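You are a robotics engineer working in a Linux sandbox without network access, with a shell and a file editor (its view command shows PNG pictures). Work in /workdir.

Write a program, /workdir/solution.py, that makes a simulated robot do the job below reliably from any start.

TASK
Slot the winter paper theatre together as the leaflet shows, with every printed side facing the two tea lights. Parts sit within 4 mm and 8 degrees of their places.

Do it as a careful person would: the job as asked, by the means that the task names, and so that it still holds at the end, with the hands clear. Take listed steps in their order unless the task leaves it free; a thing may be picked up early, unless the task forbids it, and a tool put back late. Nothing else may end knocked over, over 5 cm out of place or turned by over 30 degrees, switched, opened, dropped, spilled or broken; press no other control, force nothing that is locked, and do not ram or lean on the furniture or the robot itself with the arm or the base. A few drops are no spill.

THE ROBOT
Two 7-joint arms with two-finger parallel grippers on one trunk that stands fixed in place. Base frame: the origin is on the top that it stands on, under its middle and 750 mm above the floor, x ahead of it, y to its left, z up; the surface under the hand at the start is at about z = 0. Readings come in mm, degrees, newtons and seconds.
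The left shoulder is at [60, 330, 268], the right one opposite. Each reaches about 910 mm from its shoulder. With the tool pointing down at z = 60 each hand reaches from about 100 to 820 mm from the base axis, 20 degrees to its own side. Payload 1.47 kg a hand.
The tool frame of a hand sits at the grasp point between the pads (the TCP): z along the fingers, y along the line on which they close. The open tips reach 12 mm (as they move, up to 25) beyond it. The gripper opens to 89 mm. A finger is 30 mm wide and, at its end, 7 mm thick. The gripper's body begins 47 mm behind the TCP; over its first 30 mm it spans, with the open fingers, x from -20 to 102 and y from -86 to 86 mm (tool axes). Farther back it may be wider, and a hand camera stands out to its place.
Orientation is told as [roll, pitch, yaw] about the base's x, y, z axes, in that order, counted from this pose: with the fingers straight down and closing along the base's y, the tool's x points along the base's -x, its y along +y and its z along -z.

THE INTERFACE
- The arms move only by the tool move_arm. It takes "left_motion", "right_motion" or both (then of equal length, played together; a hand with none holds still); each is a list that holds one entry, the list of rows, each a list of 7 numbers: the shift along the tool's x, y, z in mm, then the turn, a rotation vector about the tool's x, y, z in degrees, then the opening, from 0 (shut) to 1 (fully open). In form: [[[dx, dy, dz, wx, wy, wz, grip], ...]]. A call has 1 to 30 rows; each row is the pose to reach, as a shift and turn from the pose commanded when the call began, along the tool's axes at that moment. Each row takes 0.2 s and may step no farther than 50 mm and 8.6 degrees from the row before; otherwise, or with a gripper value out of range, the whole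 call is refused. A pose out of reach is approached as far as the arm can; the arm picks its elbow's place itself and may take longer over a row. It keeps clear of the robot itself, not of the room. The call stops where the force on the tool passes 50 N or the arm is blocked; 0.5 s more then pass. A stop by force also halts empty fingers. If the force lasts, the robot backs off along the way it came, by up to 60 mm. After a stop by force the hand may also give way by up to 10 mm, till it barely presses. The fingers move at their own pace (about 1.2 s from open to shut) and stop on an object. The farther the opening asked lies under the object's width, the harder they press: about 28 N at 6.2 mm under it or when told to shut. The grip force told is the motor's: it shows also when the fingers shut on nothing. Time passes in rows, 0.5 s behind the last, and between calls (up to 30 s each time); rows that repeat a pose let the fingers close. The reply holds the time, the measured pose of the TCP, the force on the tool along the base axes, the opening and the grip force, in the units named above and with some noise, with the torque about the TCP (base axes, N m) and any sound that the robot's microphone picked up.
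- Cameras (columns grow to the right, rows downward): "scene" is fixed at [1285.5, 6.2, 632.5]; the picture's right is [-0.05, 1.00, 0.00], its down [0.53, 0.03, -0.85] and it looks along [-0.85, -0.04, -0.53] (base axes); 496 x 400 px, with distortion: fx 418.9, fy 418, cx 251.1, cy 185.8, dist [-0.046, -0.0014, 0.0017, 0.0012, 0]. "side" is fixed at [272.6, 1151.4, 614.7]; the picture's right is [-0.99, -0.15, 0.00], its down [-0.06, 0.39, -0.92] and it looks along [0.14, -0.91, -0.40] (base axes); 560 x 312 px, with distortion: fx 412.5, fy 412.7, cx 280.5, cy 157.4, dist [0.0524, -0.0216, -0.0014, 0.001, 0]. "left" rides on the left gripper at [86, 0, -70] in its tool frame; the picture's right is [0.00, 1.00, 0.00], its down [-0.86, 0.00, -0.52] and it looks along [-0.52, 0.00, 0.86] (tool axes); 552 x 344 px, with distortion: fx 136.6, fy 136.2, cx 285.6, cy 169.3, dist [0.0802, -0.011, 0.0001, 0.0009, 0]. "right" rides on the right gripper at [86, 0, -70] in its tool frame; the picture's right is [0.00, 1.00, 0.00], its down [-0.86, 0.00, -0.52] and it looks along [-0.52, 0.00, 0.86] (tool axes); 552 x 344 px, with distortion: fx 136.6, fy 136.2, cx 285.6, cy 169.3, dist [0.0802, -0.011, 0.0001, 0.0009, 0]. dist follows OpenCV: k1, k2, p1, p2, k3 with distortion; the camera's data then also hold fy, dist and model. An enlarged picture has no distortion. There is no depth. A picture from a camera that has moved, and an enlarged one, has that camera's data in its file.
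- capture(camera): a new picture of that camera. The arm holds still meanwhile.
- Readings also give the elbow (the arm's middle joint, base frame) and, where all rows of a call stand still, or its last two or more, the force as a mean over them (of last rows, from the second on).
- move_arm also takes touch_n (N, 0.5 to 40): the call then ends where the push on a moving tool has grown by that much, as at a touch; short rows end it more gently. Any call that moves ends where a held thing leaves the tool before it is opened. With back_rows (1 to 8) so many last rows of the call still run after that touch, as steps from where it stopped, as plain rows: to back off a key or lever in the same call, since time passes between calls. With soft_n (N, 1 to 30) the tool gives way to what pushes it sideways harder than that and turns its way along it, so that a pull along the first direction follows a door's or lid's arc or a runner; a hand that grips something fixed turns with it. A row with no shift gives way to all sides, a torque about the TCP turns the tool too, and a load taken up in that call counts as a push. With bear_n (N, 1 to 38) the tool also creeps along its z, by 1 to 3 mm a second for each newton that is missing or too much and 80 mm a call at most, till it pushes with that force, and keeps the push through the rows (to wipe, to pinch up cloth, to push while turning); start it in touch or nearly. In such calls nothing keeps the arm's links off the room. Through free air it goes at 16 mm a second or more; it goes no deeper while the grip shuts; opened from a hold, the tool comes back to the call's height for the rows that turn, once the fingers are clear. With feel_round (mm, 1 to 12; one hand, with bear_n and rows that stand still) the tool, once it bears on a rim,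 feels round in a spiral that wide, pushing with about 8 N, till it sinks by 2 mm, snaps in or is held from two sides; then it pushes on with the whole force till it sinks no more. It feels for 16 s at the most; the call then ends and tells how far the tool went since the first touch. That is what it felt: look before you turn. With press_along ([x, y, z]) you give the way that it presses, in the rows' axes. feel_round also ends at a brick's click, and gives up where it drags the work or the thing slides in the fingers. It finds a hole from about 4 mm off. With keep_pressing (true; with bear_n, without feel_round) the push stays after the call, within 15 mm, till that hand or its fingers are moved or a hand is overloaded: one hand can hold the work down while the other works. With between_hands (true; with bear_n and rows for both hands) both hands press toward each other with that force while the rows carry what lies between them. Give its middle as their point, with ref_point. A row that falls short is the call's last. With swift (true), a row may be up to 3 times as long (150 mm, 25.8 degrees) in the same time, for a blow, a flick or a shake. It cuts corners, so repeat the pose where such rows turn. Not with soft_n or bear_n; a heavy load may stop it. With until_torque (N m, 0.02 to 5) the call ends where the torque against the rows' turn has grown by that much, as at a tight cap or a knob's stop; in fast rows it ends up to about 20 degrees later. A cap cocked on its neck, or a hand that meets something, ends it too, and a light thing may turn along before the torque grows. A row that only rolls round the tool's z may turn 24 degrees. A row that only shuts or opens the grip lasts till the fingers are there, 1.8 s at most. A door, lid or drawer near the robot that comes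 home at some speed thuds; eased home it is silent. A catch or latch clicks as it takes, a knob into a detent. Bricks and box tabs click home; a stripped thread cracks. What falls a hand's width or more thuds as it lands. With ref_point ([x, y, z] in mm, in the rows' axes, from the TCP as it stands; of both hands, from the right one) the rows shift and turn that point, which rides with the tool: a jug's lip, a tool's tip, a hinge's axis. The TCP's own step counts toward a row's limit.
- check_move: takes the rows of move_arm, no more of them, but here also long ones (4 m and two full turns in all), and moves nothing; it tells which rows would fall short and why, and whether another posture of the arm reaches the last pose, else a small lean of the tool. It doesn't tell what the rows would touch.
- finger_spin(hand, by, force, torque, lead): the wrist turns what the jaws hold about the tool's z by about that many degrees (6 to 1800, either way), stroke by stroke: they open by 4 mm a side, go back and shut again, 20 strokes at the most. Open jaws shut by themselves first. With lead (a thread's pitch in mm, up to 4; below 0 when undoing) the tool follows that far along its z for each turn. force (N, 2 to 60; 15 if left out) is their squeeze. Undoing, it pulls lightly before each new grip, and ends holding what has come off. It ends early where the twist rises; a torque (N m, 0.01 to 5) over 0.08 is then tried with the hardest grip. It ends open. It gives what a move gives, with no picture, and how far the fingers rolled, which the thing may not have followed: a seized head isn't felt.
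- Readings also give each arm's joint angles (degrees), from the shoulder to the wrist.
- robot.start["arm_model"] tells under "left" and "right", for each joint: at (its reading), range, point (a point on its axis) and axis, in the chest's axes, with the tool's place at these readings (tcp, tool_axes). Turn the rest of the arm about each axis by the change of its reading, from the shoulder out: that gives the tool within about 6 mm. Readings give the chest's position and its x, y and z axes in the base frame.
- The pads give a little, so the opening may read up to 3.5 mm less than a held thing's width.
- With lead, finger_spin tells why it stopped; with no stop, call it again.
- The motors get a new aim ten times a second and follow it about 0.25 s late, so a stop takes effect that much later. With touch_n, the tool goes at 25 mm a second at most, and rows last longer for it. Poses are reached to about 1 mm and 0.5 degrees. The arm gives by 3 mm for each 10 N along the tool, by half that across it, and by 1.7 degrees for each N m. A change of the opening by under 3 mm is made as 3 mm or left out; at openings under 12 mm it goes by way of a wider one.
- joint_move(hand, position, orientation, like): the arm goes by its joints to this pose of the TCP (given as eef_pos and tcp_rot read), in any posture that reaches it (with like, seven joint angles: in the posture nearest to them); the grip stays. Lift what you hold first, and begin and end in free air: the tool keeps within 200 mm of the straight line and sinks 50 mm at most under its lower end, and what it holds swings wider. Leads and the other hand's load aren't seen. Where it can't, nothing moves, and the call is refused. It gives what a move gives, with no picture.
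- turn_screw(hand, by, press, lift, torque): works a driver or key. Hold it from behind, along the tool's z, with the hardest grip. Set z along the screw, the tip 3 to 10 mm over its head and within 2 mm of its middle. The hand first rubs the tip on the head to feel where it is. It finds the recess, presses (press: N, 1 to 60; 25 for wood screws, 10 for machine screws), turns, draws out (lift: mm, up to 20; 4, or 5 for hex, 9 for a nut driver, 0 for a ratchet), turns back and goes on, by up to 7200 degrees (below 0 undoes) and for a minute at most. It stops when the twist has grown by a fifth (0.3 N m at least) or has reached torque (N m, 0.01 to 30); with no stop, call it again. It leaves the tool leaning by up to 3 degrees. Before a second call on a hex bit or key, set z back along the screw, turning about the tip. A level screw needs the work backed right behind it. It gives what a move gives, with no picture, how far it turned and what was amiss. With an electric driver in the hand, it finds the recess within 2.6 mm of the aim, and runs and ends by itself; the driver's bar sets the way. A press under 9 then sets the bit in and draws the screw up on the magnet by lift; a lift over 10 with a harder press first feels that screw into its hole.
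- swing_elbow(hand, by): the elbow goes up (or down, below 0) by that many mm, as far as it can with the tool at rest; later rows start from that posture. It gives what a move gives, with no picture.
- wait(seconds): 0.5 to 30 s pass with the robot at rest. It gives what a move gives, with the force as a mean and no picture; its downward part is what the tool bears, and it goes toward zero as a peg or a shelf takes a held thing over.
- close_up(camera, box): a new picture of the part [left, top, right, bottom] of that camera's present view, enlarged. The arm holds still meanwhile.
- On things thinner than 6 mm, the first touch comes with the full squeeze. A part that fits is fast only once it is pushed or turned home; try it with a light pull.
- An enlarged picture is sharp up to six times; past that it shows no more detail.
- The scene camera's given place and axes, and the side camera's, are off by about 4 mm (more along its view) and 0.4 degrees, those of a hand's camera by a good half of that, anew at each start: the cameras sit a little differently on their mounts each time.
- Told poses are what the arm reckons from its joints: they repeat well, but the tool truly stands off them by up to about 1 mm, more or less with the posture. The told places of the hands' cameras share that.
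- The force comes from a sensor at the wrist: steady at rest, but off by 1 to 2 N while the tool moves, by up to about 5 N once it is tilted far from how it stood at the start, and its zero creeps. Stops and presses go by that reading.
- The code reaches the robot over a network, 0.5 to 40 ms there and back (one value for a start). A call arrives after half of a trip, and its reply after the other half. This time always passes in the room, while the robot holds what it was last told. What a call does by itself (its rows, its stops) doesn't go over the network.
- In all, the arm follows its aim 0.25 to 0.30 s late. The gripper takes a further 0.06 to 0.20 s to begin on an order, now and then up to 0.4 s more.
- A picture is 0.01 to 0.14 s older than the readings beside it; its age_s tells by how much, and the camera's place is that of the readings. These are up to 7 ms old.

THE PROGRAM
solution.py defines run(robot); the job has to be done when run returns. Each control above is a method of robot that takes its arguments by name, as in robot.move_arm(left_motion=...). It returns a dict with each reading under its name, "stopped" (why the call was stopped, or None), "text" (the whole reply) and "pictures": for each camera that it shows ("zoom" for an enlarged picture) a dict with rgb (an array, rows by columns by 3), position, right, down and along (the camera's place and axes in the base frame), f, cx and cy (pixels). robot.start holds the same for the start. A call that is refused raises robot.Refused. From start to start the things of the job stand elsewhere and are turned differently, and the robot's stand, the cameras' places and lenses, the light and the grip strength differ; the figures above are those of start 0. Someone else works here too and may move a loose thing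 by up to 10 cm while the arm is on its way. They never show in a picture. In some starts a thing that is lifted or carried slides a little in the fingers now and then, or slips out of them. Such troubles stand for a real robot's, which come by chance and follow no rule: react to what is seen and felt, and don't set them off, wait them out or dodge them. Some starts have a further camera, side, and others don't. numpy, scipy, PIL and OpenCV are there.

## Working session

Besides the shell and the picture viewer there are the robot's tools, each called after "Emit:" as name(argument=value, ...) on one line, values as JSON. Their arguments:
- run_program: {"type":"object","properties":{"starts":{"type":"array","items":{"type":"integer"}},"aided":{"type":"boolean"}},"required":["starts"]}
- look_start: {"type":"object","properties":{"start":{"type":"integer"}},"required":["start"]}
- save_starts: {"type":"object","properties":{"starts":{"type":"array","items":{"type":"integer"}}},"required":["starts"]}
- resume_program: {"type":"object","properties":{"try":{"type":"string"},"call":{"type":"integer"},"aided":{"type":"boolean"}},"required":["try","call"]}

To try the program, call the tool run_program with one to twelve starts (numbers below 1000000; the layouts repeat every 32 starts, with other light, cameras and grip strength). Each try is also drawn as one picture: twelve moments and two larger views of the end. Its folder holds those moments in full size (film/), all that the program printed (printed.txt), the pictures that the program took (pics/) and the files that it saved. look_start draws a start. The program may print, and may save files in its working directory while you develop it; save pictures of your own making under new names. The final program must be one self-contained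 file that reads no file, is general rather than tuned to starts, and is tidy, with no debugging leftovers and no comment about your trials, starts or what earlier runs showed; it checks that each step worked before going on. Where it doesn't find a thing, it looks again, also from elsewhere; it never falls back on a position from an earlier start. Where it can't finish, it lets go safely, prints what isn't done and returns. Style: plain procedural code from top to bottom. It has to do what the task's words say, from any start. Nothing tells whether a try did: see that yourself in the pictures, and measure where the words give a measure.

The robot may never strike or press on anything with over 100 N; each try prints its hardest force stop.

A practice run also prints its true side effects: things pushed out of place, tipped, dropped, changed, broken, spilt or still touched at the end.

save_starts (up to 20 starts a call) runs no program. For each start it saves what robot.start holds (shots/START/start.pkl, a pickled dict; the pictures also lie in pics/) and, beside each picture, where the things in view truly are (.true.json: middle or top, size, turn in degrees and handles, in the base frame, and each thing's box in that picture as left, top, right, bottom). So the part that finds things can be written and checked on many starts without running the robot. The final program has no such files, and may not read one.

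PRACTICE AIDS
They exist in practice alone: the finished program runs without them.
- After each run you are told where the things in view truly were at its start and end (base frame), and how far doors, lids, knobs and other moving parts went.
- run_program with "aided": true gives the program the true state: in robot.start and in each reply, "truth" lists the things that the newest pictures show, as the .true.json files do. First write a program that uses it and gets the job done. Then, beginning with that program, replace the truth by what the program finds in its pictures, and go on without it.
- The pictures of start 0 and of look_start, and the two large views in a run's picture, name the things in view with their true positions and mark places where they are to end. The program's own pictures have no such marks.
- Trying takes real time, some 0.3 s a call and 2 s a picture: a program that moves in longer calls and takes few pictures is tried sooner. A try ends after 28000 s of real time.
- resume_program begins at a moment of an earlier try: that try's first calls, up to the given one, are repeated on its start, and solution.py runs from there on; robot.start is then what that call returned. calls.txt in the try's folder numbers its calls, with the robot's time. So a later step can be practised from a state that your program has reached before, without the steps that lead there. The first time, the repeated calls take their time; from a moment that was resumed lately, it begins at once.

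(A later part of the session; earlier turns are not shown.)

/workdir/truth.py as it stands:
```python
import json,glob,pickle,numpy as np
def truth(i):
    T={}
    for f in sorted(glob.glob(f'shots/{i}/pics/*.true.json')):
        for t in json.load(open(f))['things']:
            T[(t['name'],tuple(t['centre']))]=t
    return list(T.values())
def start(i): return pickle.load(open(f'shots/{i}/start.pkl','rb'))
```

```bash
cd /workdir && cat src/50_move.py src/55_see.py
```

```text
# ---------------------------------------------------------------- what is known of the table, and moving over it

# Filled by run(): the robot and its last reading, the arms and cameras, each hand's opening and load, the pose of
# each loose thing, and for each part the name of the thing that it stands on, with its pose on that thing.
state = {}


def call(control, **arguments):
    reply = getattr(state["robot"], control)(**arguments)
    if "left_eef_pos" in reply:
        state["reading"] = reply
    return reply


def tool_pose(hand):
    roll, pitch, yaw = state["reading"][hand + "_tcp_rot"]
    return pose(*state["reading"][hand + "_eef_pos"], yaw, pitch, roll) @ DOWN


def grip_width(hand):
    return state["reading"][hand + "_grip_width"]


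def raised(frame, by):
    return pose(z=by) @ frame


def part_boxes(name, frame):
    if name in LIGHTS:
        return [box(frame @ pose(yaw=yaw), (-17.2, 17.2), (-7.5, 7.5), (0, 17)) for yaw in (0, 45, 90, 135)] + [
            box(frame, (-4, 4), (-4, 4), (17, 35))]
    return [card_box(name, frame)]


def part_pose(name):
    support, local = state["parts"][name]
    return (tool_pose(support) if support in HANDS else state["poses"][support]) @ local


def fixed_boxes():
    """The leaflet and the pole between the arms."""
    return [box(state["poses"]["leaflet"] @ LEAFLET_LEAN, (-212, 212), (-2, 3), (0, 300)),
            box(np.eye(4), (-45, 45), (-45, 45), (0, 700))]


def standing_boxes(without=None):
    """The parts that stand on the table, in a rack or on the stage."""
    return [each for name, (support, _) in state["parts"].items() if name != without and support not in HANDS
            for each in part_boxes(name, part_pose(name))]


def low_boxes():
    """The table, the stage and the racks."""
    poses = state["poses"]
    return [box(np.eye(4), (-999, 1999), (-1999, 1999), (-99, 0)), box(poses["stage"], (-95, 95), (-100, 100), (0, 18)),
            box(poses["figure rack"], *FIGURE_TRAY, (0, 7))] + [
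        box(poses[rack], (x - half_x, x + half_x), (y - half_y, y + half_y), (0, 13))
        for rack in PLATES for x, y, half_x, half_y in PLATES[rack]]


def held_boxes(hand, tool):
    return [each for name, (support, local) in state["parts"].items() if support == hand
            for each in part_boxes(name, tool @ local)]


def comfort(hand, tools, width, rise=0, part=None, part_frames=None):
    """For each tool pose, the least clearance on the way straight down to it from `rise` higher; below 0 where it
    is out of reach or touches something. Only the fingers may be close to the part that is to be handled there."""
    arm, heights = state["arms"][hand], np.linspace(0, rise, 3 if rise else 1)
    joints, room = solve_joints(arm, [raised(tool, height) for tool in tools for height in heights])
    scores = np.minimum(2 * room, arm_gaps(arm, joints, fixed_boxes())).reshape(len(tools), -1).min(1)
    fixed, loose = fixed_boxes(), standing_boxes(part) + low_boxes()
    for i in np.flatnonzero(scores > -5):
        own = part_boxes(part, part_frames[i]) if part else []
        for height in heights:
            boxes = hand_boxes(raised(tools[i], height), width)
            finger_gap = box_gap(boxes[4:], loose)
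            scores[i] = min(scores[i], box_gap(boxes, fixed) - 5, 4 * box_gap(boxes[:4], loose + own),
                            99 if finger_gap > 0.8 else finger_gap - 10)
    return scores


def route_clearance(hand, route):
    """The least clearance of arm, hand and load while the joints go straight from posture to posture."""
    arm = state["arms"][hand]
    joints = np.concatenate([np.linspace(start, end, 2 + int(np.abs(end - start).max() / 5))
                             for start, end in zip(route[:-1], route[1:])])
    boxes = fixed_boxes() + standing_boxes() + low_boxes()
    return min(arm_gaps(arm, joints, fixed_boxes()).min(),
               *(box_gap(hand_boxes(tool, grip_width(hand)) + held_boxes(hand, tool), boxes)
                 for tool in forward(arm, joints)[0]))


def joint_move(hand, joints, tool):
    call("joint_move", hand=hand, position=tool[:3, 3].tolist(), like=joints.tolist(),
         orientation=Rotation.from_matrix((tool @ DOWN)[:3, :3]).as_euler("xyz", degrees=True).tolist())


def travel(hand, target):
    """Takes the hand through free air to the target, as high as it takes to keep clear; tells if it got there."""
    arm = state["arms"][hand]
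    goal = solve_joints(arm, [target])[0][0]
    for _ in range(3):
        start = np.array(state["reading"][hand + "_joint angles"], float)
        wanted = min(20, route_clearance(hand, [start, start]) - 3, route_clearance(hand, [goal, goal]) - 3)
        routes = [[start, goal]] if abs(goal[0] - start[0]) < 50 else []
        for lift in np.outer((0, 8, 16, 28, 42), (0, -1, 0, 0, 0, 1, 0)):
            routes.append([start, (start + goal) / 2 + lift, goal])
            routes.append([start, start + lift, (start + goal) / 2 + lift, goal + lift, goal])
        for route in routes:
            if route_clearance(hand, route) < wanted:
                continue
            try:
                for joints in route[1:-1]:
                    joint_move(hand, joints, forward(arm, joints[None])[0][0])
                joint_move(hand, goal, target)
            except state["robot"].Refused as refusal:
                print("   refused", refusal)  # debug
                if np.abs(state["reading"][hand + "_joint angles"] - start).max() < 2:
                    continue
            break
        call("wait", seconds=0.8)
        if norm(untwist(inv(tool_pose(hand)) @ target)) < 6:
            return True
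    return False


def glide(hand, target, step=25, **options):
    """Moves the tool straight to the target, `step` mm a row; tells why it stopped short, if it did."""
    while True:
        way = untwist(inv(tool_pose(hand)) @ target)
        count = int(np.ceil(max(norm(way[:3]) / step, norm(way[3:]) / 5, 1)))
        rows = [[*(way * min(i / count, 1)).tolist(), state["grips"][hand]] for i in range(1, min(count + 1, 29) + 1)]
        stopped = call("move_arm", **{hand + "_motion": [rows]}, **options)["stopped"]
        if stopped or count <= 29:
            return stopped


def set_grip(hand, width):
    state["grips"][hand] = float(np.clip((width + 1.6) / 92.8, 0, 1)) if width else 0.0
    call("move_arm", **{hand + "_motion": [[[0, 0, 0, 0, 0, 0, state["grips"][hand]]] * 3]})


def park(hand):
    side = np.sign(state["arms"][hand]["point"][0, 1])
    target = pose(330, 540 * side, 390, 180) @ DOWN
    return norm(tool_pose(hand)[:3, 3] - target[:3, 3]) < 20 or travel(hand, target)


def bring(hand, target):
    """Gets the other hand out of the way, then this one to the target."""
    return park(HANDS[hand == "left"]) and travel(hand, target)


# ---------------------------------------------------------------- looking

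def camera_view(camera):
    """The camera's whole view as it stands now, without a new picture."""
    view = state["cameras"][camera]
    return {**view, "pose": tool_pose(camera) @ view["pose"]} if camera in HANDS else view


def look(camera, points):
    """A picture of that camera, enlarged to what holds the points."""
    whole = camera_view(camera)
    size = np.array(whole["rgb"].shape[1::-1])
    pixels = np.clip(np.c_[project(whole, points)], 0, size)
    half = np.clip(np.ptp(pixels, axis=0) / 2 + 3, size[0] / 12, size / 2)
    middle = np.clip((pixels.min(0) + pixels.max(0)) / 2, half, size - half)
    corners = np.r_[middle - half, middle + half].astype(int).tolist()
    view = as_view(call("close_up", camera=camera, box=corners)["pictures"]["zoom"])
    view["pose"] = view["pose"] @ state["corrections"].get(camera, np.eye(4))
    return view


def look_around(camera, frame, reach, height=15):
    return look(camera, at(frame, ring(reach, height, 16)))


def visible(view, frame, edges, without=None):
    """Those of a thing's edges that the view shows."""
    blockers = fixed_boxes() + standing_boxes(without)
    for hand in HANDS:
        boxes = hand_boxes(tool_pose(hand), grip_width(hand))
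        blockers += boxes[:3] + boxes[4:] + held_boxes(hand, tool_pose(hand))
    points = at(frame, edges[:, 0])
    return edges[in_view(view, points) & ~hidden(view["pose"][:3, 3], points, blockers)]


def thing_edges(view, thing):
    """The edges of the stage or of a rack that the view should show."""
    frame = state["poses"][thing]
    eye = at(inv(frame), view["pose"][:3, 3])
    if thing == "stage":
        edges = [plate_edges(eye, 0, 0, 18, 0, 95.2, 100.3, WARMER / 10)]
        edges += [rectangle(*card["on_stage"][:2, 3], 17, card["foot"] / 2 + 0.15, 1.75, BRIGHTER / 25)
                  for name, card in CARDS.items() if card["on_stage"][2, 3] < 18 and state["parts"][name][0] != "stage"]
    else:
        edges = [plate_edges(eye, x, y, 13, 5, half_x, half_y, -WARMER / 20) for x, y, half_x, half_y in PLATES[thing]]
    return visible(view, frame, np.concatenate(edges))


def measure(view, thing, reach):
    """Refines the pose of the stage or a rack from a hand's view; tells if the view bore it out."""
    poses = state["poses"]
    before = poses[thing]
    for each_reach, turn in ((reach, reach / 3), (2, 1)):
        edges = thing_edges(view, thing)
        if len(edges) < 30:
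            poses[thing] = before
            return False
        poses[thing], score = search_edges(view, poses[thing], edges, each_reach, turn)
    poses[thing], support = fit_edges(view, poses[thing], thing_edges(view, thing), 0)
    print("   measure", thing, untwist(inv(before) @ poses[thing])[[0, 1, 2, 5]].round(2), "z", poses[thing][2, 3].round(2), round(score, 2), round(support, 2), len(edges))  # debug
    draw(view, poses[thing], edges)  # debug
    if support < 0.5:
        poses[thing] = before
    return support >= 0.5


def marks_of(thing):
    sky_in_rack = thing == "panel rack" and state["parts"]["night sky"][0] == thing
    return MARKS[thing] + [NIGHT_SKY_MARK] * sky_in_rack


def recognise(view, thing, reach):
    """Finds the stage or a rack anew within `reach` of where it was, by its colours and then by its edges."""
    poses = state["poses"]
    before = poses[thing]
    rough, score = find_by_colour(view, marks_of(thing), before, reach, step=12)
    print("   recognise", thing, untwist(inv(before) @ rough)[[0, 1, 5]].round(), round(score, 2))  # debug
    options = []
    for turn in range(0, 360, 90 if thing == "stage" else 360):
        poses[thing] = rough @ pose(yaw=turn)
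        edges = thing_edges(view, thing)
        options += [search_edges(view, poses[thing], edges, 14, 5)] if len(edges) >= 30 else []
    if options:
        poses[thing] = max(options, key=lambda option: option[1])[0]
        if measure(view, thing, 3):
            return True
    poses[thing] = before
    return False


def outlooks(hands, point, height, turns=range(-150, 180, 30)):
    """Hands and tool poses from which to look down on the point, the nearest and most comfortable first."""
    found = []
    for hand in hands:
        way = point[:2] - state["arms"][hand]["point"][0, :2]
        bearing = np.degrees(np.arctan2(way[1], way[0]))
        options = [(pose(*point[:2], height + up, bearing) @ pose(-back, yaw=180 + turn) @ DOWN @ pose(-50), back + up)
                   for back in (0, 60, 120, 200, 280) for up in (0, 70) for turn in turns]
        scores = comfort(hand, [tool for tool, _ in options], 30)
        found += [(cost + 4 * max(0, 40 - score) + 80 * back_turned(tool, point), hand, tool)
                  for (tool, cost), score in zip(options, scores) if score > 15]
    return [(hand, tool) for _, hand, tool in sorted(found, key=lambda option: option[0])]


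def back_turned(tool, point):
    """How far the point lies off the middle of the hand camera's free view, as a slope."""
    x, y, z = at(inv(tool), point) - [86, 0, -70]
    return abs(x / z + 0.15) + 0.3 * abs(y / z)


def search_from_above(thing, hands=HANDS, reach=150):
    """Looks for the stage or a rack from up to three places above where it was."""
    for hand, tool in outlooks(hands, state["poses"][thing][:3, 3], 360)[:21:7]:
        if bring(hand, tool) and recognise(look_around(hand, state["poses"][thing], 160 + reach), thing, reach):
            return True
    return False


def calibrate(hand):
    """Finds how the camera truly sits on the hand, from views of the stage with the wrist turned."""
    spots = outlooks([hand], state["poses"]["stage"][:3, 3], 220, [0])
    views = []
    for _, spot in spots:
        spot = spot @ pose(50)
        tools = [spot @ pose(yaw=turn) for turn in (-150, -75, 0, 75, 150)] + [spot @ pose(-40, 50, -20, 150)]
        if comfort(hand, tools, 30).min() < 15:
            continue
        for tool in tools:
            if bring(hand, tool):
                view = look_around(hand, state["poses"]["stage"], 145)
                if measure(view, "stage", 12):
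                    views.append((view, state["poses"]["stage"], thing_edges(view, "stage")))
        break
    if len(views) < 3:
        return False
    targets = []
    for view, frame, edges in views:
        offsets, seen = edge_offsets(view, frame, edges, 1.2)
        edges = edges[seen]
        edges[:, 0] += offsets[seen, None] * edges[:, 1]
        rays = at(inv(view["pose"]) @ frame, edges[:, 0])
        targets.append((view, rays, edges, offsets[seen]))
    stage, correction = views[0][1], np.eye(4)
    for _ in range(4):
        slopes, offsets = [], []
        for view, rays, edges, found in targets:
            view = {"pose": view["pose"] @ correction}
            eye, seen_at = at(inv(stage), view["pose"][:3, 3]), at(inv(stage) @ view["pose"], rays)
            on_top = eye + (seen_at - eye) * ((edges[:, 0, 2] - eye[2]) / (seen_at[:, 2] - eye[2]))[:, None]
            offsets.append(((on_top - edges[:, 0]) * edges[:, 1]).sum(1) + found)
            slopes.append(np.c_[offset_slopes(view, stage, edges, stage), -offset_slopes(view, stage, edges, view["pose"])])
        expected = np.r_[0, 0, -stage[2, 3], 0, 0, 0, -untwist(correction)]
        change = solve_robustly(np.concatenate(slopes), np.concatenate(offsets), expected,
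                                [99, 99, 0.1, 1e-3, 1e-3, 99, 2, 2, 4, 0.3, 0.3, 0.3], 0.5)
        stage, correction = stage @ twist(change[:6]), correction @ twist(change[6:])
    print("calibrated", hand, untwist(correction).round(2), np.array([np.median(np.abs(o)) for o in offsets]))  # debug
    state["poses"]["stage"], state["corrections"][hand] = stage, correction
    return True


def light_height(frame):
    """The height of what a tea light there stands on: the tray or the table."""
    x, y, _ = at(inv(state["poses"]["figure rack"]), frame[:3, 3])
    (left, right), (front, back) = FIGURE_TRAY
    return 5 if left < x < right and front < y < back else 0


def spot_lights(view, names, around, reach):
    """Looks for these tea lights in the view and notes those that it finds; returns the others."""
    missing = []
    for name in names:
        others = [part_pose(other) for other in LIGHTS if other in state["parts"] and other != name]
        frame, score = find_by_colour(view, MARKS["tea light"], around, reach, others, 30, 3, [0])
        print("   light", name, frame[:3, 3].round(), round(score, 2))  # debug
        if score > 0.4:
            state["poses"][name], state["parts"][name] = pose(*frame[:2, 3], light_height(frame)), (name, np.eye(4))
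        else:
            missing.append(name)
    return missing


def measure_light(view, name):
    """Refines the pose of a tea light that stands loose, by the rim of its top; tells if the view bore it out."""
    frame = state["poses"][name]
    rim = ring(18.4, 16.7, 48)
    edges = visible(view, frame, outline(np.r_[rim, rim[:1]], -np.array([0.4, 1, -0.4]) / 8), name)
    if len(edges) < 20:
        return False
    frame, score = search_edges(view, frame, edges, 10, 0)
    frame, support = fit_edges(view, frame, edges, light_height(frame), (9, 9, 0.3, 1e-3, 1e-3, 1e-3))
    print("   measure", name, (frame - state["poses"][name])[:3, 3].round(2), round(score, 2), round(support, 2), len(edges))  # debug
    draw(view, frame, edges)  # debug
    if support >= 0.45:
        state["poses"][name] = frame
    return support >= 0.45


def survey():
    """Finds the leaflet, the stage, the racks and the tea lights; returns what it cannot find."""
    poses = state["poses"]
    for hand in HANDS:
        glide(hand, raised(tool_pose(hand), 400 - tool_pose(hand)[2, 3]))
        set_grip(hand, 20)
    view = as_view(call("capture", camera="scene")["pictures"]["scene"])
    for thing in ("leaflet", "stage", "figure rack", "panel rack"):
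        taken = [poses["figure rack"]] if thing == "panel rack" else []
        poses[thing], score = find_by_colour(view, marks_of(thing), pose(400), 720, taken)
        print(thing, poses[thing][:2, 3].round(), round(yaw_of(poses[thing])), round(score, 2))  # debug
    hand, tool = outlooks(HANDS, at(poses["leaflet"], [0, -40, 0]), 400)[0]
    bring(hand, tool)
    view = look(hand, at(poses["leaflet"] @ LEAFLET_LEAN, grid([-270, 270], [-60, 40], [-20, 330])))
    poses["leaflet"], score = find_by_colour(view, MARKS["leaflet"], poses["leaflet"], 56, step=8)
    keep("leaflet", view)  # debug
    print("leaflet", poses["leaflet"][:2, 3].round(), round(yaw_of(poses["leaflet"])), round(score, 2))  # debug
    for thing in ("panel rack", "stage", "figure rack"):
        if not search_from_above(thing, reach=72):
            return thing
    hand = min(HANDS, key=lambda each: norm(tool_pose(each)[:2, 3] - poses["figure rack"][:2, 3]))
    middle = poses["figure rack"] @ pose(15, -40, 3)
    spot_lights(look_around(hand, middle, 300), LIGHTS, middle, 300)
    for hand in HANDS:
        calibrate(hand)
    return None
```

```bash
cd /workdir && cat src/60_job.py dev/debug.py dev/lib.py
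```

```text
# ---------------------------------------------------------------- handling one part

def place_of(name):
    """Where the part belongs, in the stage's frame."""
    return WELLS[LIGHTS.index(name)] if name in LIGHTS else CARDS[name]["on_stage"]


def finger_pose(x, height, yaw, tilt, width, slide=0):
    """The tool's pose in a part's frame, with the lowest corner of the finger tips at that height."""
    lift = 15.5 * abs(np.sin(np.radians(tilt)))
    return pose(x, 0, height + lift, yaw) @ pose(slide, pitch=tilt) @ pose(z=tip_reach(width)) @ DOWN


def openings(name):
    """The jaws' opening to come over the part, to hold it and to let it go, and the part's width between them."""
    if name in LIGHTS:
        return 52, 34, 45, 37
    return (54, 38, 48, 41) if name == "sleigh" else (20, 0, 14, 3)


def grasps_of(name):
    """The ways to hold the part: the tool's pose in the part's frame, and a cost."""
    if name in LIGHTS:
        return [(finger_pose(0, 7, yaw, tilt, 37, -6 * np.sign(tilt)), abs(tilt) / 5)
                for yaw in range(0, 360, 30) for tilt in (-40, -30, -20, 20, 30, 40)]
    card = CARDS[name]
    if name == "sleigh":
        return [(finger_pose(0, card["grip"], yaw, tilt, 41, -4 * np.sign(tilt)), abs(tilt) / 5)
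                for yaw in (90, 270) for tilt in (-45, -36, -28, -20, 20, 28, 36, 45)]
    tilts = (0, -7, 7, -14, 14) if "comb" in name else (0, -10, 10, -20, 20, -30, 30)
    return [(finger_pose(x, card["grip"], yaw, tilt, 3), abs(tilt) / 3 + abs(x) / 8)
            for yaw in (0, 180) for tilt in tilts for x in card["shifts"]]


def rise_over(support, frame):
    """How far a part at `frame` must rise to pass over what stands on that support."""
    tops = [each[2, 3] + each[3, 2] for name, (stands_on, _) in state["parts"].items() if stands_on == support
            for each in part_boxes(name, part_pose(name))]
    return max(60, max(tops, default=0) + 18 - frame[2, 3])


def choose_grasp(name):
    """The hand and the grasp that suit both the part's present place and its place on the stage."""
    support, source, place = state["parts"][name][0], part_pose(name), state["poses"]["stage"] @ place_of(name)
    wide, _, loose, _ = openings(name)
    grasps, costs = zip(*grasps_of(name))
    turns = [pose(yaw=yaw) for yaw in ((0, 180) if "comb" in name else range(0, 360, 30) if name in LIGHTS else (0,))]
    options = []
    for hand in HANDS:
        taking = comfort(hand, [source @ grasp for grasp in grasps], wide, rise_over(support, source), name,
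                         [source] * len(grasps))
        for turn in turns:
            usable = np.flatnonzero(taking > 0) if name not in LIGHTS else np.flatnonzero(taking > 0)
            if not len(usable):
                continue
            placing = comfort(hand, [place @ turn @ grasps[i] for i in usable], loose, rise_over("stage", place), name,
                              [place @ turn] * len(usable))
            options += [(min(taking[i], score, 28) - costs[i] + min(taking[i], score, 80) / 100, min(taking[i], score),
                         hand, grasps[i], turn) for i, score in zip(usable, placing) if score > 0]
    if not options:
        return None
    best = max(options, key=lambda option: option[0])
    print(name, best[2], "comfort", round(best[1]), "grasp", untwist(best[3] @ DOWN).round(), "turn", round(yaw_of(best[4])))  # debug
    return best[2:]


def check_on(hand, thing):
    """Measures the thing afresh from where the hand is; returns how far it had moved, or None if it is not there."""
    before = state["poses"][thing]
    if thing in LIGHTS:
        found = measure_light(look_around(hand, before, 36), thing)
    else:
        found = measure(look_around(hand, before @ pose(40 * (thing == "panel rack")), 150), thing, 8)
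    return norm(untwist(inv(before) @ state["poses"][thing])[[0, 1, 5]]) if found else None


def take(hand, name, grasp):
    """Takes the part up from where it stands; tells if the hand holds it."""
    support = state["parts"][name][0]
    wide, tight, _, width = openings(name)
    rise = rise_over(support, part_pose(name))
    set_grip(hand, wide)
    if not bring(hand, raised(part_pose(name) @ grasp, rise)):
        return False
    height = 35 if name in LIGHTS else CARDS[name]["height"]
    above = height + 8 - (7 if name in LIGHTS else CARDS[name]["grip"])
    if check_on(hand, support) is None:
        return False
    glide(hand, raised(part_pose(name) @ grasp, above))
    if check_on(hand, support) is None:
        return False
    if glide(hand, part_pose(name) @ grasp, 4, touch_n=6):
        return False
    source = part_pose(name)
    print("   at grasp", untwist(inv(source @ grasp) @ tool_pose(hand)).round(2))  # debug
    set_grip(hand, tight)
    print("   gripped", grip_width(hand), state["reading"][hand + "_finger_force"], state["reading"][hand + "_wrist_force"])  # debug
    local = inv(tool_pose(hand)) @ source
    turn = np.degrees(np.arcsin(local[1, 0])) if width == 3 else 0
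    if width == 3:
        local = inv(grasp) @ pose(*((inv(source) @ tool_pose(hand) - grasp)[:3, 3] * [-1, 0, -1]))
    state["parts"][name] = (hand, local)
    glide(hand, raised(tool_pose(hand), 14), 3)
    glide(hand, raised(tool_pose(hand), rise - 14))
    tell(hand, name, "lifted")  # debug
    own(hand, name, "lifted")  # debug
    return abs(grip_width(hand) - width + 0.7) < (1.5 if width == 3 else 3.5)


def put(hand, name, turn):
    """Sets the held part into its place; tells if it sits there."""
    sink = 6 if name in LIGHTS else CARDS[name]["sink"]

    lean = 5 if name == "first comb" else 0
    if name in ("second comb", "moon crest", "star crest"): lean = true_lean()

    def seat():
        return state["poses"]["stage"] @ pose(y=lean) @ place_of(name) @ turn @ inv(state["parts"][name][1])

    rise = rise_over("stage", state["poses"]["stage"] @ place_of(name))
    if not bring(hand, raised(seat(), rise)):
        return False
    check_on(hand, "stage")
    tell(hand, name, "hover")  # debug
    stopped = glide(hand, raised(seat(), sink + 14), 5, touch_n=6)
    check_on(hand, "stage")
    glide(hand, raised(seat(), sink + 4), 5)
    print("   near", str(stopped)[:17], untwist(inv(raised(seat(), sink + 4)) @ tool_pose(hand)).round(2))  # debug
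    own(hand, name, "near")  # debug
    for along, side in ((0, 0), (0, 1.2), (0, -1.2), (1.5, 0), (-1.5, 0)):
        glide(hand, raised(seat(), sink + 4) @ pose(along, side), 5) if along or side else None
        stopped = glide(hand, raised(seat(), -2) @ pose(along, side), 1, touch_n=4)
        short = (tool_pose(hand) - seat())[2, 3]
        print("   lowered", str(stopped)[:17], "short", round(short, 2), untwist(inv(seat()) @ tool_pose(hand)).round(2), state["reading"][hand + "_wrist_force"])  # debug
        if short < 3:
            break
        tell(hand, name, "stuck")  # debug
        glide(hand, raised(seat(), sink + 4), 5)
    else:
        return False
    if lean:
        glide(hand, pose(*state["poses"]["stage"][:3, 1] * -lean) @ tool_pose(hand), 1)
        leans()  # debug
    set_grip(hand, openings(name)[2])
    state["parts"][name] = ("stage", place_of(name))
    if name in PANELS:
        glide(hand, pose(*state["poses"]["stage"][:3, 1] * 10) @ tool_pose(hand), 1)
    glide(hand, raised(tool_pose(hand), 30), 8)
    glide(hand, raised(seat_now := tool_pose(hand), rise - 30))
    tell(hand, name, "placed")  # debug
    leans()  # debug
    return True


PANELS = ("night sky", "hill", "forest", "icicles", "curtain")
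ORDER = ("cottage", "deer", "fox", "snowman", "night sky", "hill", "forest", "icicles", "curtain", "first comb",
         "second comb", "moon crest", "star crest", *LIGHTS, "sleigh")


def run(robot):
    start = robot.start
    state.update(robot=robot, reading=start, poses={}, corrections={}, grips=dict.fromkeys(HANDS, 1.0),
                 parts={name: (card["rack"], card["in_rack"]) for name, card in CARDS.items()},
                 cameras={name: as_view(picture) for name, picture in start["pictures"].items()},
                 arms={hand: {"chest": np.array(start["chest position"], float),
                              **{key: np.array(value, float) for key, value in start["arm_model"][hand].items()}}
                       for hand in HANDS})
    for hand in HANDS:
        state["cameras"][hand]["pose"] = inv(tool_pose(hand)) @ state["cameras"][hand]["pose"]
    missing = survey()
    if missing:
        print("Not done: cannot find the", missing)
        return
    for name in ORDER:
        checkpoint(name)  # debug
        choice = choose_grasp(name) if name in state["parts"] else None
        if not choice:
            print("no grasp", name)
            continue
        hand, grasp, turn = choice
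        if not (take(hand, name, grasp) and put(hand, name, turn)):
            print("FAILED", name)
            break
    for hand in HANDS:
        park(hand)


import pickle as _pk, time as _time
np.set_printoptions(precision=2, suppress=True, linewidth=200)
_N = [0]; _call = call; _CALLS = [0]; _TRUTH = {}
_NAMES = {"cottage": "cottage", "deer": "deer", "fox": "fox", "snowman": "snowman", "sleigh": "sleigh", "night sky": "night sky", "hill": "hill", "forest": "forest", "icicles": "icicle", "curtain": "curtain", "first comb": "comb", "second comb": "comb", "moon crest": "moon", "star crest": "star", "first tea light": "light", "second tea light": "light"}
def call(control, **a):
    _CALLS[0] += 1
    r = _call(control, **a)
    if r.get("stopped") and "as much as was asked" not in str(r["stopped"]): print("   STOP", control, r["stopped"])
    if r.get("sound") or "sound" in r.get("text", ""): print("   SOUND", [l for l in r["text"].splitlines() if "sound" in l])
    if "truth" in r: _TRUTH["last"] = r["truth"]
    return r
def draw(view, frame, edges, tag=""):
    im = np.clip(view["rgb"], 0, 255).astype(np.uint8).copy()
    for u, v in zip(*project(view, at(frame, edges[:, 0]))):
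        if abs(u) < 3000 and abs(v) < 3000: cv2.circle(im, (int(round(u * 8)), int(round(v * 8))), 5, (255, 0, 0), -1, cv2.LINE_AA, 3)
    cv2.imwrite(f"fit{_CALLS[0]:04d}{tag}.jpg", im[..., ::-1])
def tell(hand, name, tag):
    if "truth" not in state["robot"].start and not _TRUTH: return
    F = part_pose(name); h = 35 if name in LIGHTS else CARDS[name]["height"]; c = at(F, [0, 0, h / 2])
    look("scene", at(F, grid([-90, 90], [-90, 90], [-20, h + 30])))
    L = [t for t in _TRUTH.get("last", []) if _NAMES[name] in t["name"]]
    if not L: print("   [", tag, "not in truth ] w", grip_width(hand), "call", _CALLS[0]); return
    t = min(L, key=lambda t: norm(t["centre"] - c))
    print("   [", tag, at(inv(F), t["centre"]).round(1) - [0, 0, h / 2], "yaw", round((t["yaw"] - yaw_of(F) + 180) % 360 - 180), "tilt", t["tilt"], "] w", grip_width(hand), "call", _CALLS[0])
def checkpoint(name):
    print("==", name, "call", _CALLS[0], "t", state["reading"]["clock"])
    _pk.dump({k: v for k, v in state.items() if k not in ("robot", "reading")} | {"cameras": {k: {**v, "rgb": v["rgb"].astype(np.uint8)[..., :1] * 0} for k, v in state["cameras"].items()}}, open(f"state_{name.replace(' ', '_')}.pkl", "wb"))

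def _stage_truth():
    look("scene", at(state["poses"]["stage"], grid([-110, 110], [-110, 110], [0, 170])))
    T = _TRUTH.get("last", []); s = [t for t in T if "stage" in t["name"]]
    if not s: return {}
    F = pose(*s[0]["centre"][:2], 0, yaw_of(state["poses"]["stage"])); out = {}
    for n in ORDER:
        if state["parts"].get(n, ("",))[0] in ("stage",) + HANDS:
            c = at(place_of(n), [0, 0, (35 if n in LIGHTS else CARDS[n]["height"]) / 2]); L = [t for t in T if _NAMES[n] in t["name"]]
            if L:
                t = min(L, key=lambda t: norm(at(inv(F), t["centre"]) - c)); out[n] = (at(inv(F), t["centre"]) - c, t["tilt"])
    return out
def leans():
    if not _TRUTH: return
    print("   leans", " ".join(f"{n.replace(' ', '')[:6]}:{d[1]:.1f}/{t}" for n, (d, t) in _stage_truth().items() if n in ORDER[4:]))
def true_lean():
    T = _stage_truth(); return float(T["first comb"][0][1]) if "first comb" in T else 0
_PICS = []
def keep(tag, view, **more):
    _pk.dump(dict(tag=tag, view={**view, "rgb": view["rgb"].astype(np.uint8)}, state={k: state[k] for k in ("poses", "parts", "grips", "corrections")}, reading={k: v for k, v in state["reading"].items() if k not in ("pictures", "truth")}, truth=_TRUTH.get("last"), **more), open(f"v{_CALLS[0]:04d}_{tag.replace(' ', '_')}.pkl", "wb"))
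def own(hand, name, tag):
    F = part_pose(name); w = 22 if name in LIGHTS else CARDS[name]["width"] / 2; h = 35 if name in LIGHTS else CARDS[name]["height"]
    keep(f"{name}_{tag}", look(hand, at(F, grid([-w - 8, w + 8], [-10, 10], [-10, h]))), hand=hand, name=name)
_measure = measure
def measure(view, thing, reach):
    keep("m_" + thing, view); return _measure(view, thing, reach)
import glob,re,sys,pickle,time
sys.path.insert(0,'/workdir')
exec(''.join(open(f).read() for f in sorted(glob.glob('/workdir/src/*.py'))))
from truth import truth,start
np.set_printoptions(precision=2,suppress=True,linewidth=200)
def tru(i):
    L=truth(i); T={t['name']:t for t in L}; fr=lambda n:pose(*T[n]['centre'][:2],0,T[n]['yaw'])
    return {'stage':fr('theatre stage'),'figure rack':fr('card cottage')@pose(35,23.5),'panel rack':fr('forest panel')@pose(0,-40),'lights':[np.array(t['centre'])-[0,0,17.5] for t in L if 'light' in t['name']]}
def diff(A,B): d=inv(A)@B; return np.r_[d[:2,3],yaw_of(d)]
def wr(n,im): cv2.imwrite('/workdir/v/'+n,np.clip(im,0,255).astype(np.uint8)[...,::-1])
def mont(ims,cols):
    h=max(i.shape[0] for i in ims); w=max(i.shape[1] for i in ims); rows=(len(ims)+cols-1)//cols
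    M=np.zeros((rows*h,cols*w,3),np.uint8)
    for k,i in enumerate(ims): r,c=divmod(k,cols); M[r*h:r*h+i.shape[0],c*w:c*w+i.shape[1]]=np.clip(i,0,255)
    return M
def dots(im,view,P,col,r=1):
    for u,v in zip(*project(view,P)):
        if abs(u)<3000 and abs(v)<3000: cv2.circle(im,(int(round(u*8)),int(round(v*8))),int(r*8),col,-1,cv2.LINE_AA,3)
```

```bash
cd /workdir && ls runs; ls runs/013_start3 | head -100; cat runs/013_start3/printed.txt | tail -120
```

```text
001_start0
004_start0
005_start1
006_start0
007_start0
008_start0
009_start0
010_start3
011_start3
011_start35
011_start7
012_start3
013_start0
013_start11
013_start3
013_start8
calls.txt
film
film.png
fit0013.jpg
fit0019.jpg
fit0022.jpg
fit0026.jpg
fit0029.jpg
fit0032.jpg
fit0035.jpg
fit0038.jpg
fit0041.jpg
fit0048.jpg
fit0051.jpg
fit0054.jpg
fit0057.jpg
fit0060.jpg
fit0063.jpg
fit0070.jpg
fit0072.jpg
fit0081.jpg
fit0084.jpg
fit0096.jpg
fit0098.jpg
fit0107.jpg
fit0110.jpg
fit0122.jpg
fit0124.jpg
fit0133.jpg
fit0136.jpg
fit0148.jpg
fit0150.jpg
fit0159.jpg
fit0162.jpg
fit0189.jpg
fit0191.jpg
fit0200.jpg
fit0203.jpg
fit0216.jpg
fit0218.jpg
fit0228.jpg
fit0231.jpg
fit0244.jpg
fit0246.jpg
fit0256.jpg
fit0259.jpg
fit0276.jpg
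fit0278.jpg
fit0288.jpg
fit0291.jpg
fit0320.jpg
fit0322.jpg
fit0332.jpg
fit0335.jpg
fit0348.jpg
fit0350.jpg
fit0360.jpg
fit0363.jpg
fit0378.jpg
fit0380.jpg
fit0391.jpg
fit0394.jpg
fit0411.jpg
fit0413.jpg
fit0423.jpg
fit0426.jpg
fit0441.jpg
fit0443.jpg
fit0454.jpg
fit0457.jpg
fit0472.jpg
fit0474.jpg
fit0484.jpg
fit0488.jpg
fit0501.jpg
fit0503.jpg
fit0515.jpg
fit0519.jpg
fit0532.jpg
fit0534.jpg
fit0544.jpg
fit0548.jpg
pics
printed.txt
solution.py
state_cottage.pkl
state_curtain.pkl
state_deer.pkl
state_first_comb.pkl
state_first_tea_light.pkl
state_forest.pkl
state_fox.pkl
state_hill.pkl
state_icicles.pkl
state_moon_crest.pkl
state_night_sky.pkl
state_second_comb.pkl
state_second_tea_light.pkl
state_sleigh.pkl
state_snowman.pkl
== curtain call 316 t 452.5
curtain right comfort 74 grasp [  0.   0. 117.   0.   0.   0.] turn 0
   measure panel rack [-0.    0.22  0.35 -0.01] z 0.85 0.85 0.89 333
   measure panel rack [ 0.26 -0.   -0.15  0.  ] z 0.7 0.87 0.85 252
   at grasp [ 0.52 -0.36  0.34 -0.1   0.1  -0.17]
   gripped 2.9 25.1 [-1.3, 0.6, -0.6]
   [ lifted [-0.9 -0.  -1.3] yaw -1 tilt 0 ] w 2.9 call 327
   measure stage [ 0.07 -0.45 -0.16 -0.04] z -0.02 0.97 0.84 187
   [ hover [ 0.5 -0.1 -0.7] yaw 0 tilt 1 ] w 2.9 call 333
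   measure stage [0.73 0.3  0.18 0.05] z 0.16 0.99 0.94 162
   near None [ 0.4  -0.18 -0.04  0.2   0.    0.08]
   lowered stopped in row 20 short 0.64 [-0.4   0.91 -0.64  0.1   0.1   0.08] [-0.9, 0.3, -0.4]
   [ placed [ 0.6  3.8 -0.2] yaw 0 tilt 3 ] w 14.7 call 343
   leans nights:2.5/3 hill:2.2/3 forest:2.1/3 icicle:2.0/3 curtai:2.8/3
== first comb call 344 t 493.8
first comb right comfort 57 grasp [ 0.  0. 43.  0.  0.  0.] turn 0
   measure panel rack [-0.16 -0.06 -0.26 -0.06] z 0.44 0.83 0.82 366
   measure panel rack [-0.25 -0.46 -0.28  0.15] z 0.16 0.65 0.64 270
   at grasp [ 0.01  0.28 -0.3  -0.1   0.3   0.03]
   gripped 2.9 25.2 [-0.7, 0.7, -0.9]
   [ lifted [-0.3  1.1 -0.8] yaw 0 tilt 0 ] w 2.9 call 355
   measure stage [-0.16  0.2  -0.14  0.03] z 0.02 0.98 0.93 178
   [ hover [ 0.5 -0.9 -0.2] yaw 0 tilt 0 ] w 2.9 call 361
   measure stage [-0.1  -0.01 -0.01 -0.06] z 0.01 0.98 0.93 176
   near None [ 0.3  -0.02 -0.15  0.2   0.3  -0.46]
   lowered None short 0.45 [-0.49  0.16 -0.45 -0.2   0.1   0.14] [-1.3, -0.5, 2.4]
   leans nights:0.4/0 hill:0.2/0 forest:0.1/0 icicle:-0.1/0 curtai:-0.2/0 firstc:0.6/0
   [ placed [ 0.5 -0.8  0. ] yaw 0 tilt 0 ] w 14.7 call 372
   leans nights:-0.6/0 hill:0.2/0 forest:0.1/0 icicle:-0.1/0 curtai:-0.2/0 firstc:-0.4/0
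== second comb call 373 t 528.1
second comb right comfort 55 grasp [ 0.  0. 43.  0.  0.  0.] turn 0
   measure panel rack [-0.39  0.29 -0.13 -0.06] z 0.03 0.87 0.93 334
   measure panel rack [ 0.51 -0.11  0.43 -0.07] z 0.45 0.87 0.82 300
   at grasp [ 0.25 -0.18 -0.31 -0.   -0.   -0.11]
   gripped 2.9 25.4 [-1.1, -1.4, -0.9]
   [ lifted [-0.7  0.9 -0.8] yaw 0 tilt 0 ] w 2.9 call 385
   measure stage [-0.08 -0.2   0.09 -0.02] z 0.1 0.96 0.96 176
   [ hover [-0.2 -0.4  0.2] yaw 0 tilt 0 ] w 2.9 call 392
   measure stage [ 0.12 -0.08  0.26  0.01] z 0.36 0.99 0.96 173
   near None [-0.03  0.02  0.41  0.   -0.1   0.03]
   lowered stopped in row 23 short -0.01 [-0.33 -0.05  0.01  0.   -0.    0.03] [-1.3, 0.2, -0.1]
   leans nights:-0.6/0 hill:-0.8/0 forest:0.1/0 icicle:-0.1/0 curtai:-0.2/0 firstc:-0.3/0 second:-1.5/0
   [ placed [ 0.6 -0.5 -0.4] yaw 0 tilt 0 ] w 14.7 call 403
   leans nights:-0.6/0 hill:0.2/0 forest:0.1/0 icicle:-0.1/0 curtai:-0.2/0 firstc:-0.3/0 second:-0.6/0
== moon crest call 404 t 564.3
moon crest left comfort 33 grasp [  0.   0.  36.   0.   0. 180.] turn 0
   measure figure rack [0.31 0.01 0.15 0.02] z 0.29 0.88 0.97 185
   measure figure rack [-0.02  0.38 -0.09 -0.04] z 0.2 0.9 0.95 176
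   at grasp [ 0.46  0.41 -0.16 -0.   -0.2  -0.12]
   gripped 2.9 25.6 [-0.2, -0.2, 0.0]
   [ lifted not in truth ] w 2.9 call 418
   measure stage [ 1.16 -0.22 -0.32 -0.29] z 0.04 0.97 0.96 141
   [ hover not in truth ] w 2.9 call 424
   measure stage [ 0.04  0.06  0.19 -0.01] z 0.23 0.98 0.95 129
   near None [-0.24  0.18 -0.67 -0.3   0.3  -0.17]
   lowered None short -0.33 [-0.24 -0.73  0.33  0.2   0.2  -0.17] [0.1, 0.1, 3.1]
   leans nights:0.4/0 hill:0.2/0 forest:0.1/0 icicle:-0.1/0 curtai:-0.2/0 firstc:0.4/0 second:0.8/0
   [ placed not in truth ] w 14.7 call 435
   leans nights:0.4/0 hill:0.2/0 forest:0.1/0 icicle:-0.1/0 curtai:-0.2/0 firstc:-0.6/0 second:-0.2/0
== star crest call 436 t 606.5
star crest left comfort 38 grasp [  0.   0.  38.   0.   0. 180.] turn 0
   measure figure rack [-0.15 -0.42  0.    0.03] z 0.2 0.91 0.97 194
   measure figure rack [ 0.13 -0.07  0.19 -0.03] z 0.4 0.94 0.94 181
   at grasp [ 0.25 -0.42  0.54  0.1   0.   -0.02]
   gripped 2.9 25.3 [-0.4, -0.1, 0.3]
   [ lifted [-0.7 -0.8 -0.5] yaw 0 tilt 0 ] w 2.9 call 448
   measure stage [-0.21  0.03  0.06  0.01] z 0.29 0.92 0.93 180
   [ hover [ 0.1  0.7 -0.6] yaw 0 tilt 0 ] w 2.9 call 455
   measure stage [ 0.25  0.08 -0.25  0.03] z 0.04 0.96 0.97 169
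   near None [ 0.    0.12 -0.26  0.   -0.1  -0.03]
   lowered None short 0.36 [ 0.23 -0.61 -0.36  0.1   0.2  -0.03] [-0.6, -0.5, 3.4]
   leans nights:0.4/0 hill:0.2/0 forest:0.1/0 icicle:-0.1/0 curtai:0.8/0 firstc:0.4/0 second:0.8/1 starcr:-0.2/0
   [ placed [0.1 1.  0.5] yaw 0 tilt 0 ] w 14.7 call 466
   leans nights:-0.6/0 hill:0.2/0 forest:0.1/0 icicle:-0.1/0 curtai:-0.2/0 firstc:0.4/0 second:-0.2/0 starcr:-0.2/0
== first tea light call 467 t 644.1
first tea light left comfort 3 grasp [   1.    2.   35.  -21.  -12. -119.] turn -150
   measure first tea light [ 2.09 -2.3   0.07] 1.0 0.83 48
   measure first tea light [-0.32  0.41 -0.02] 0.93 0.54 48
   at grasp [ 0.22  0.55 -0.61 -0.04  0.4  -0.38]
   gripped 35.5 4.1 [-0.4, -0.6, 0.5]
   [ lifted [1.9 1.3 0.1] yaw -108 tilt 0 ] w 35.5 call 479
   measure stage [-0.14  1.05 -0.2  -0.05] z -0.16 0.83 0.92 176
   [ hover [1.1 0.1 0.5] yaw -108 tilt 0 ] w 35.5 call 485
   measure stage [-0.2   0.48  0.01  0.07] z -0.15 0.71 0.86 133
   near None [-0.79 -0.1   0.17 -0.04  0.5  -0.11]
   lowered None short -0.4 [ 0.42 -0.11  0.28  0.06 -0.2  -0.1 ] [-1.1, 0.4, 3.0]
   [ placed [-0.3 -0.3  0.7] yaw 102 tilt 0 ] w 44.5 call 495
   leans nights:-0.6/0 hill:0.2/0 forest:0.1/0 icicle:-0.1/0 curtai:-0.2/0 firstc:0.4/0 second:-0.2/0 starcr:-0.2/0 firstt:0.0/0
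== second tea light call 496 t 686.4
second tea light left comfort 2 grasp [ -1.   2.  35. -10. -18. -59.] turn 150
   measure second tea light [ 2.16 -2.03  0.04] 1.0 0.83 48
   measure second tea light [-0.02 -0.34  0.02] 0.97 0.84 48
   at grasp [ 0.1   0.14  0.19  0.03 -0.3   0.09]
   gripped 36.0 3.7 [-0.5, -0.4, 0.3]
   [ lifted [-0.2  1.6  0.2] yaw 155 tilt 0 ] w 36.0 call 508
   measure stage [-0.17 -0.89  0.22 -0.01] z 0.07 0.81 0.9 176
   [ hover [-0.   0.5  0.4] yaw 154 tilt 0 ] w 36.0 call 516
   measure stage [-0.11  0.83  0.36 -0.02] z 0.43 0.77 0.85 120
   near None [ 0.21 -0.07 -0.   -0.12 -0.1  -0.04]
   lowered stopped in row 12 short 1.33 [-0.76 -0.12 -1.14 -0.12 -0.1  -0.04] [0.3, -0.8, 1.3]
   [ placed [ 0.7 -0.2  0.1] yaw -56 tilt 0 ] w 44.5 call 526
   leans nights:-0.6/0 hill:-0.8/0 forest:-0.9/0 icicle:-0.1/0 curtai:-0.2/0 firstc:-0.7/0 second:-0.3/0 starcr:-0.2/0 firstt:-0.0/0 second:0.1/0
== sleigh call 527 t 733.5
sleigh left comfort 8 grasp [ -0.  -4.  46.  16. -16.  89.] turn 0
   measure figure rack [-0.63  0.61  0.12 -0.12] z 0.51 0.86 0.96 204
   measure figure rack [ 0.12  0.02 -0.16  0.01] z 0.35 0.84 0.67 189
   at grasp [-0.04  0.45 -0.28 -0.11 -0.3  -0.03]
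   gripped 41.3 17.1 [0.2, 0.0, 0.9]
   [ lifted [ 0.2 -2.  -0.5] yaw 0 tilt 1 ] w 41.3 call 539
   measure stage [-0.15 -0.84 -0.54 -0.15] z -0.12 0.74 0.9 144
   [ hover [ 0.6 -0.7  0.5] yaw 0 tilt 1 ] w 41.3 call 545
   measure stage [0.05 0.57 0.28 0.01] z 0.16 0.81 0.88 128
   near None [-0.59  0.29 -0.2  -0.05  0.4  -0.15]
   lowered stopped in row 12 short 8.19 [-2.71 -0.68 -7.72  0.11  0.3  -0.24] [-0.6, -0.9, 0.0]
   [ stuck [-0.1 -0.2  1.2] yaw 0 tilt 3 ] w 40.3 call 552
   lowered stopped in row 12 short 7.29 [-1.79  1.67 -7.1   0.02 -0.2   0.32] [0.0, -1.1, 1.4]
   [ stuck [-1.6 -0.2  3. ] yaw -1 tilt 11 ] w 39.2 call 556
   lowered None short -2.31 [ 1.26 -0.92  2.    0.02 -0.1   0.32] [-0.4, -0.5, 0.6]
   [ placed [  4.5 -17.2  -3.7] yaw 53 tilt 90 ] w 48.0 call 563
   leans nights:-0.5/0 hill:-0.8/0 forest:-0.9/0 icicle:-0.1/0 curtai:-0.2/0 firstc:0.2/0 second:-1.0/0 starcr:-0.2/0 firstt:-0.2/0 second:-0.7/0 sleigh:-17.0/90
```

View /workdir/runs/013_start8/film.png

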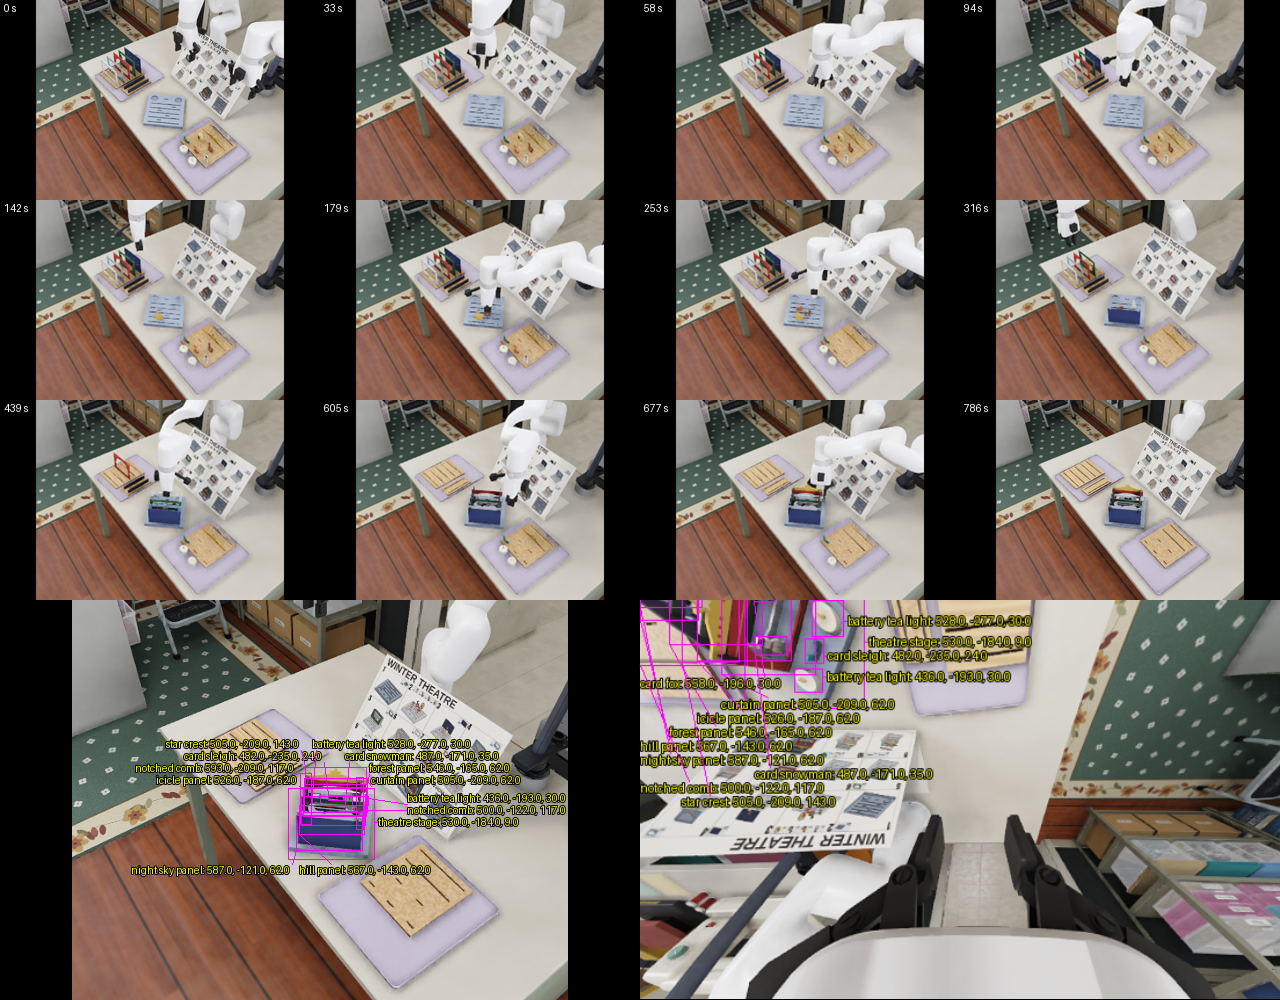

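```bash
cd /workdir && ls v | head -80; ls runs/013_start3/v* | sed 's/.*\///' | tr '\n' ' '
```

```text
a.png
b.png
v0010_leaflet.pkl v0013_m_panel_rack.pkl v0019_m_stage.pkl v0022_m_figure_rack.pkl v0026_m_stage.pkl v0029_m_stage.pkl v0032_m_stage.pkl v0035_m_stage.pkl v0038_m_stage.pkl v0041_m_stage.pkl v0048_m_stage.pkl v0051_m_stage.pkl v0054_m_stage.pkl v0057_m_stage.pkl v0060_m_stage.pkl v0063_m_stage.pkl v0070_m_figure_rack.pkl v0072_m_figure_rack.pkl v0078_cottage_lifted.pkl v0081_m_stage.pkl v0084_m_stage.pkl v0086_cottage_near.pkl v0096_m_figure_rack.pkl v0098_m_figure_rack.pkl v0104_deer_lifted.pkl v0107_m_stage.pkl v0110_m_stage.pkl v0112_deer_near.pkl v0122_m_figure_rack.pkl v0124_m_figure_rack.pkl v0130_fox_lifted.pkl v0133_m_stage.pkl v0136_m_stage.pkl v0138_fox_near.pkl v0148_m_figure_rack.pkl v0150_m_figure_rack.pkl v0156_snowman_lifted.pkl v0159_m_stage.pkl v0162_m_stage.pkl v0164_snowman_near.pkl v0189_m_panel_rack.pkl v0191_m_panel_rack.pkl v0197_night_sky_lifted.pkl v0200_m_stage.pkl v0203_m_stage.pkl v0205_night_sky_near.pkl v0216_m_panel_rack.pkl v0218_m_panel_rack.pkl v0224_hill_lifted.pkl v0228_m_stage.pkl v0231_m_stage.pkl v0233_hill_near.pkl v0244_m_panel_rack.pkl v0246_m_panel_rack.pkl v0252_forest_lifted.pkl v0256_m_stage.pkl v0259_m_stage.pkl v0261_forest_near.pkl v0276_m_panel_rack.pkl v0278_m_panel_rack.pkl v0284_icicles_lifted.pkl v0288_m_stage.pkl v0291_m_stage.pkl v0293_icicles_near.pkl v0320_m_panel_rack.pkl v0322_m_panel_rack.pkl v0328_curtain_lifted.pkl v0332_m_stage.pkl v0335_m_stage.pkl v0337_curtain_near.pkl v0348_m_panel_rack.pkl v0350_m_panel_rack.pkl v0356_first_comb_lifted.pkl v0360_m_stage.pkl v0363_m_stage.pkl v0365_first_comb_near.pkl v0378_m_panel_rack.pkl v0380_m_panel_rack.pkl v0386_second_comb_lifted.pkl v0391_m_stage.pkl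 v0394_m_stage.pkl v0396_second_comb_near.pkl v0411_m_figure_rack.pkl v0413_m_figure_rack.pkl v0419_moon_crest_lifted.pkl v0423_m_stage.pkl v0426_m_stage.pkl v0428_moon_crest_near.pkl v0441_m_figure_rack.pkl v0443_m_figure_rack.pkl v0449_star_crest_lifted.pkl v0454_m_stage.pkl v0457_m_stage.pkl v0459_star_crest_near.pkl v0480_first_tea_light_lifted.pkl v0484_m_stage.pkl v0488_m_stage.pkl v0490_first_tea_light_near.pkl v0509_second_tea_light_lifted.pkl v0515_m_stage.pkl v0519_m_stage.pkl v0521_second_tea_light_near.pkl v0532_m_figure_rack.pkl v0534_m_figure_rack.pkl v0540_sleigh_lifted.pkl v0544_m_stage.pkl v0548_m_stage.pkl v0550_sleigh_near.pkl 
```

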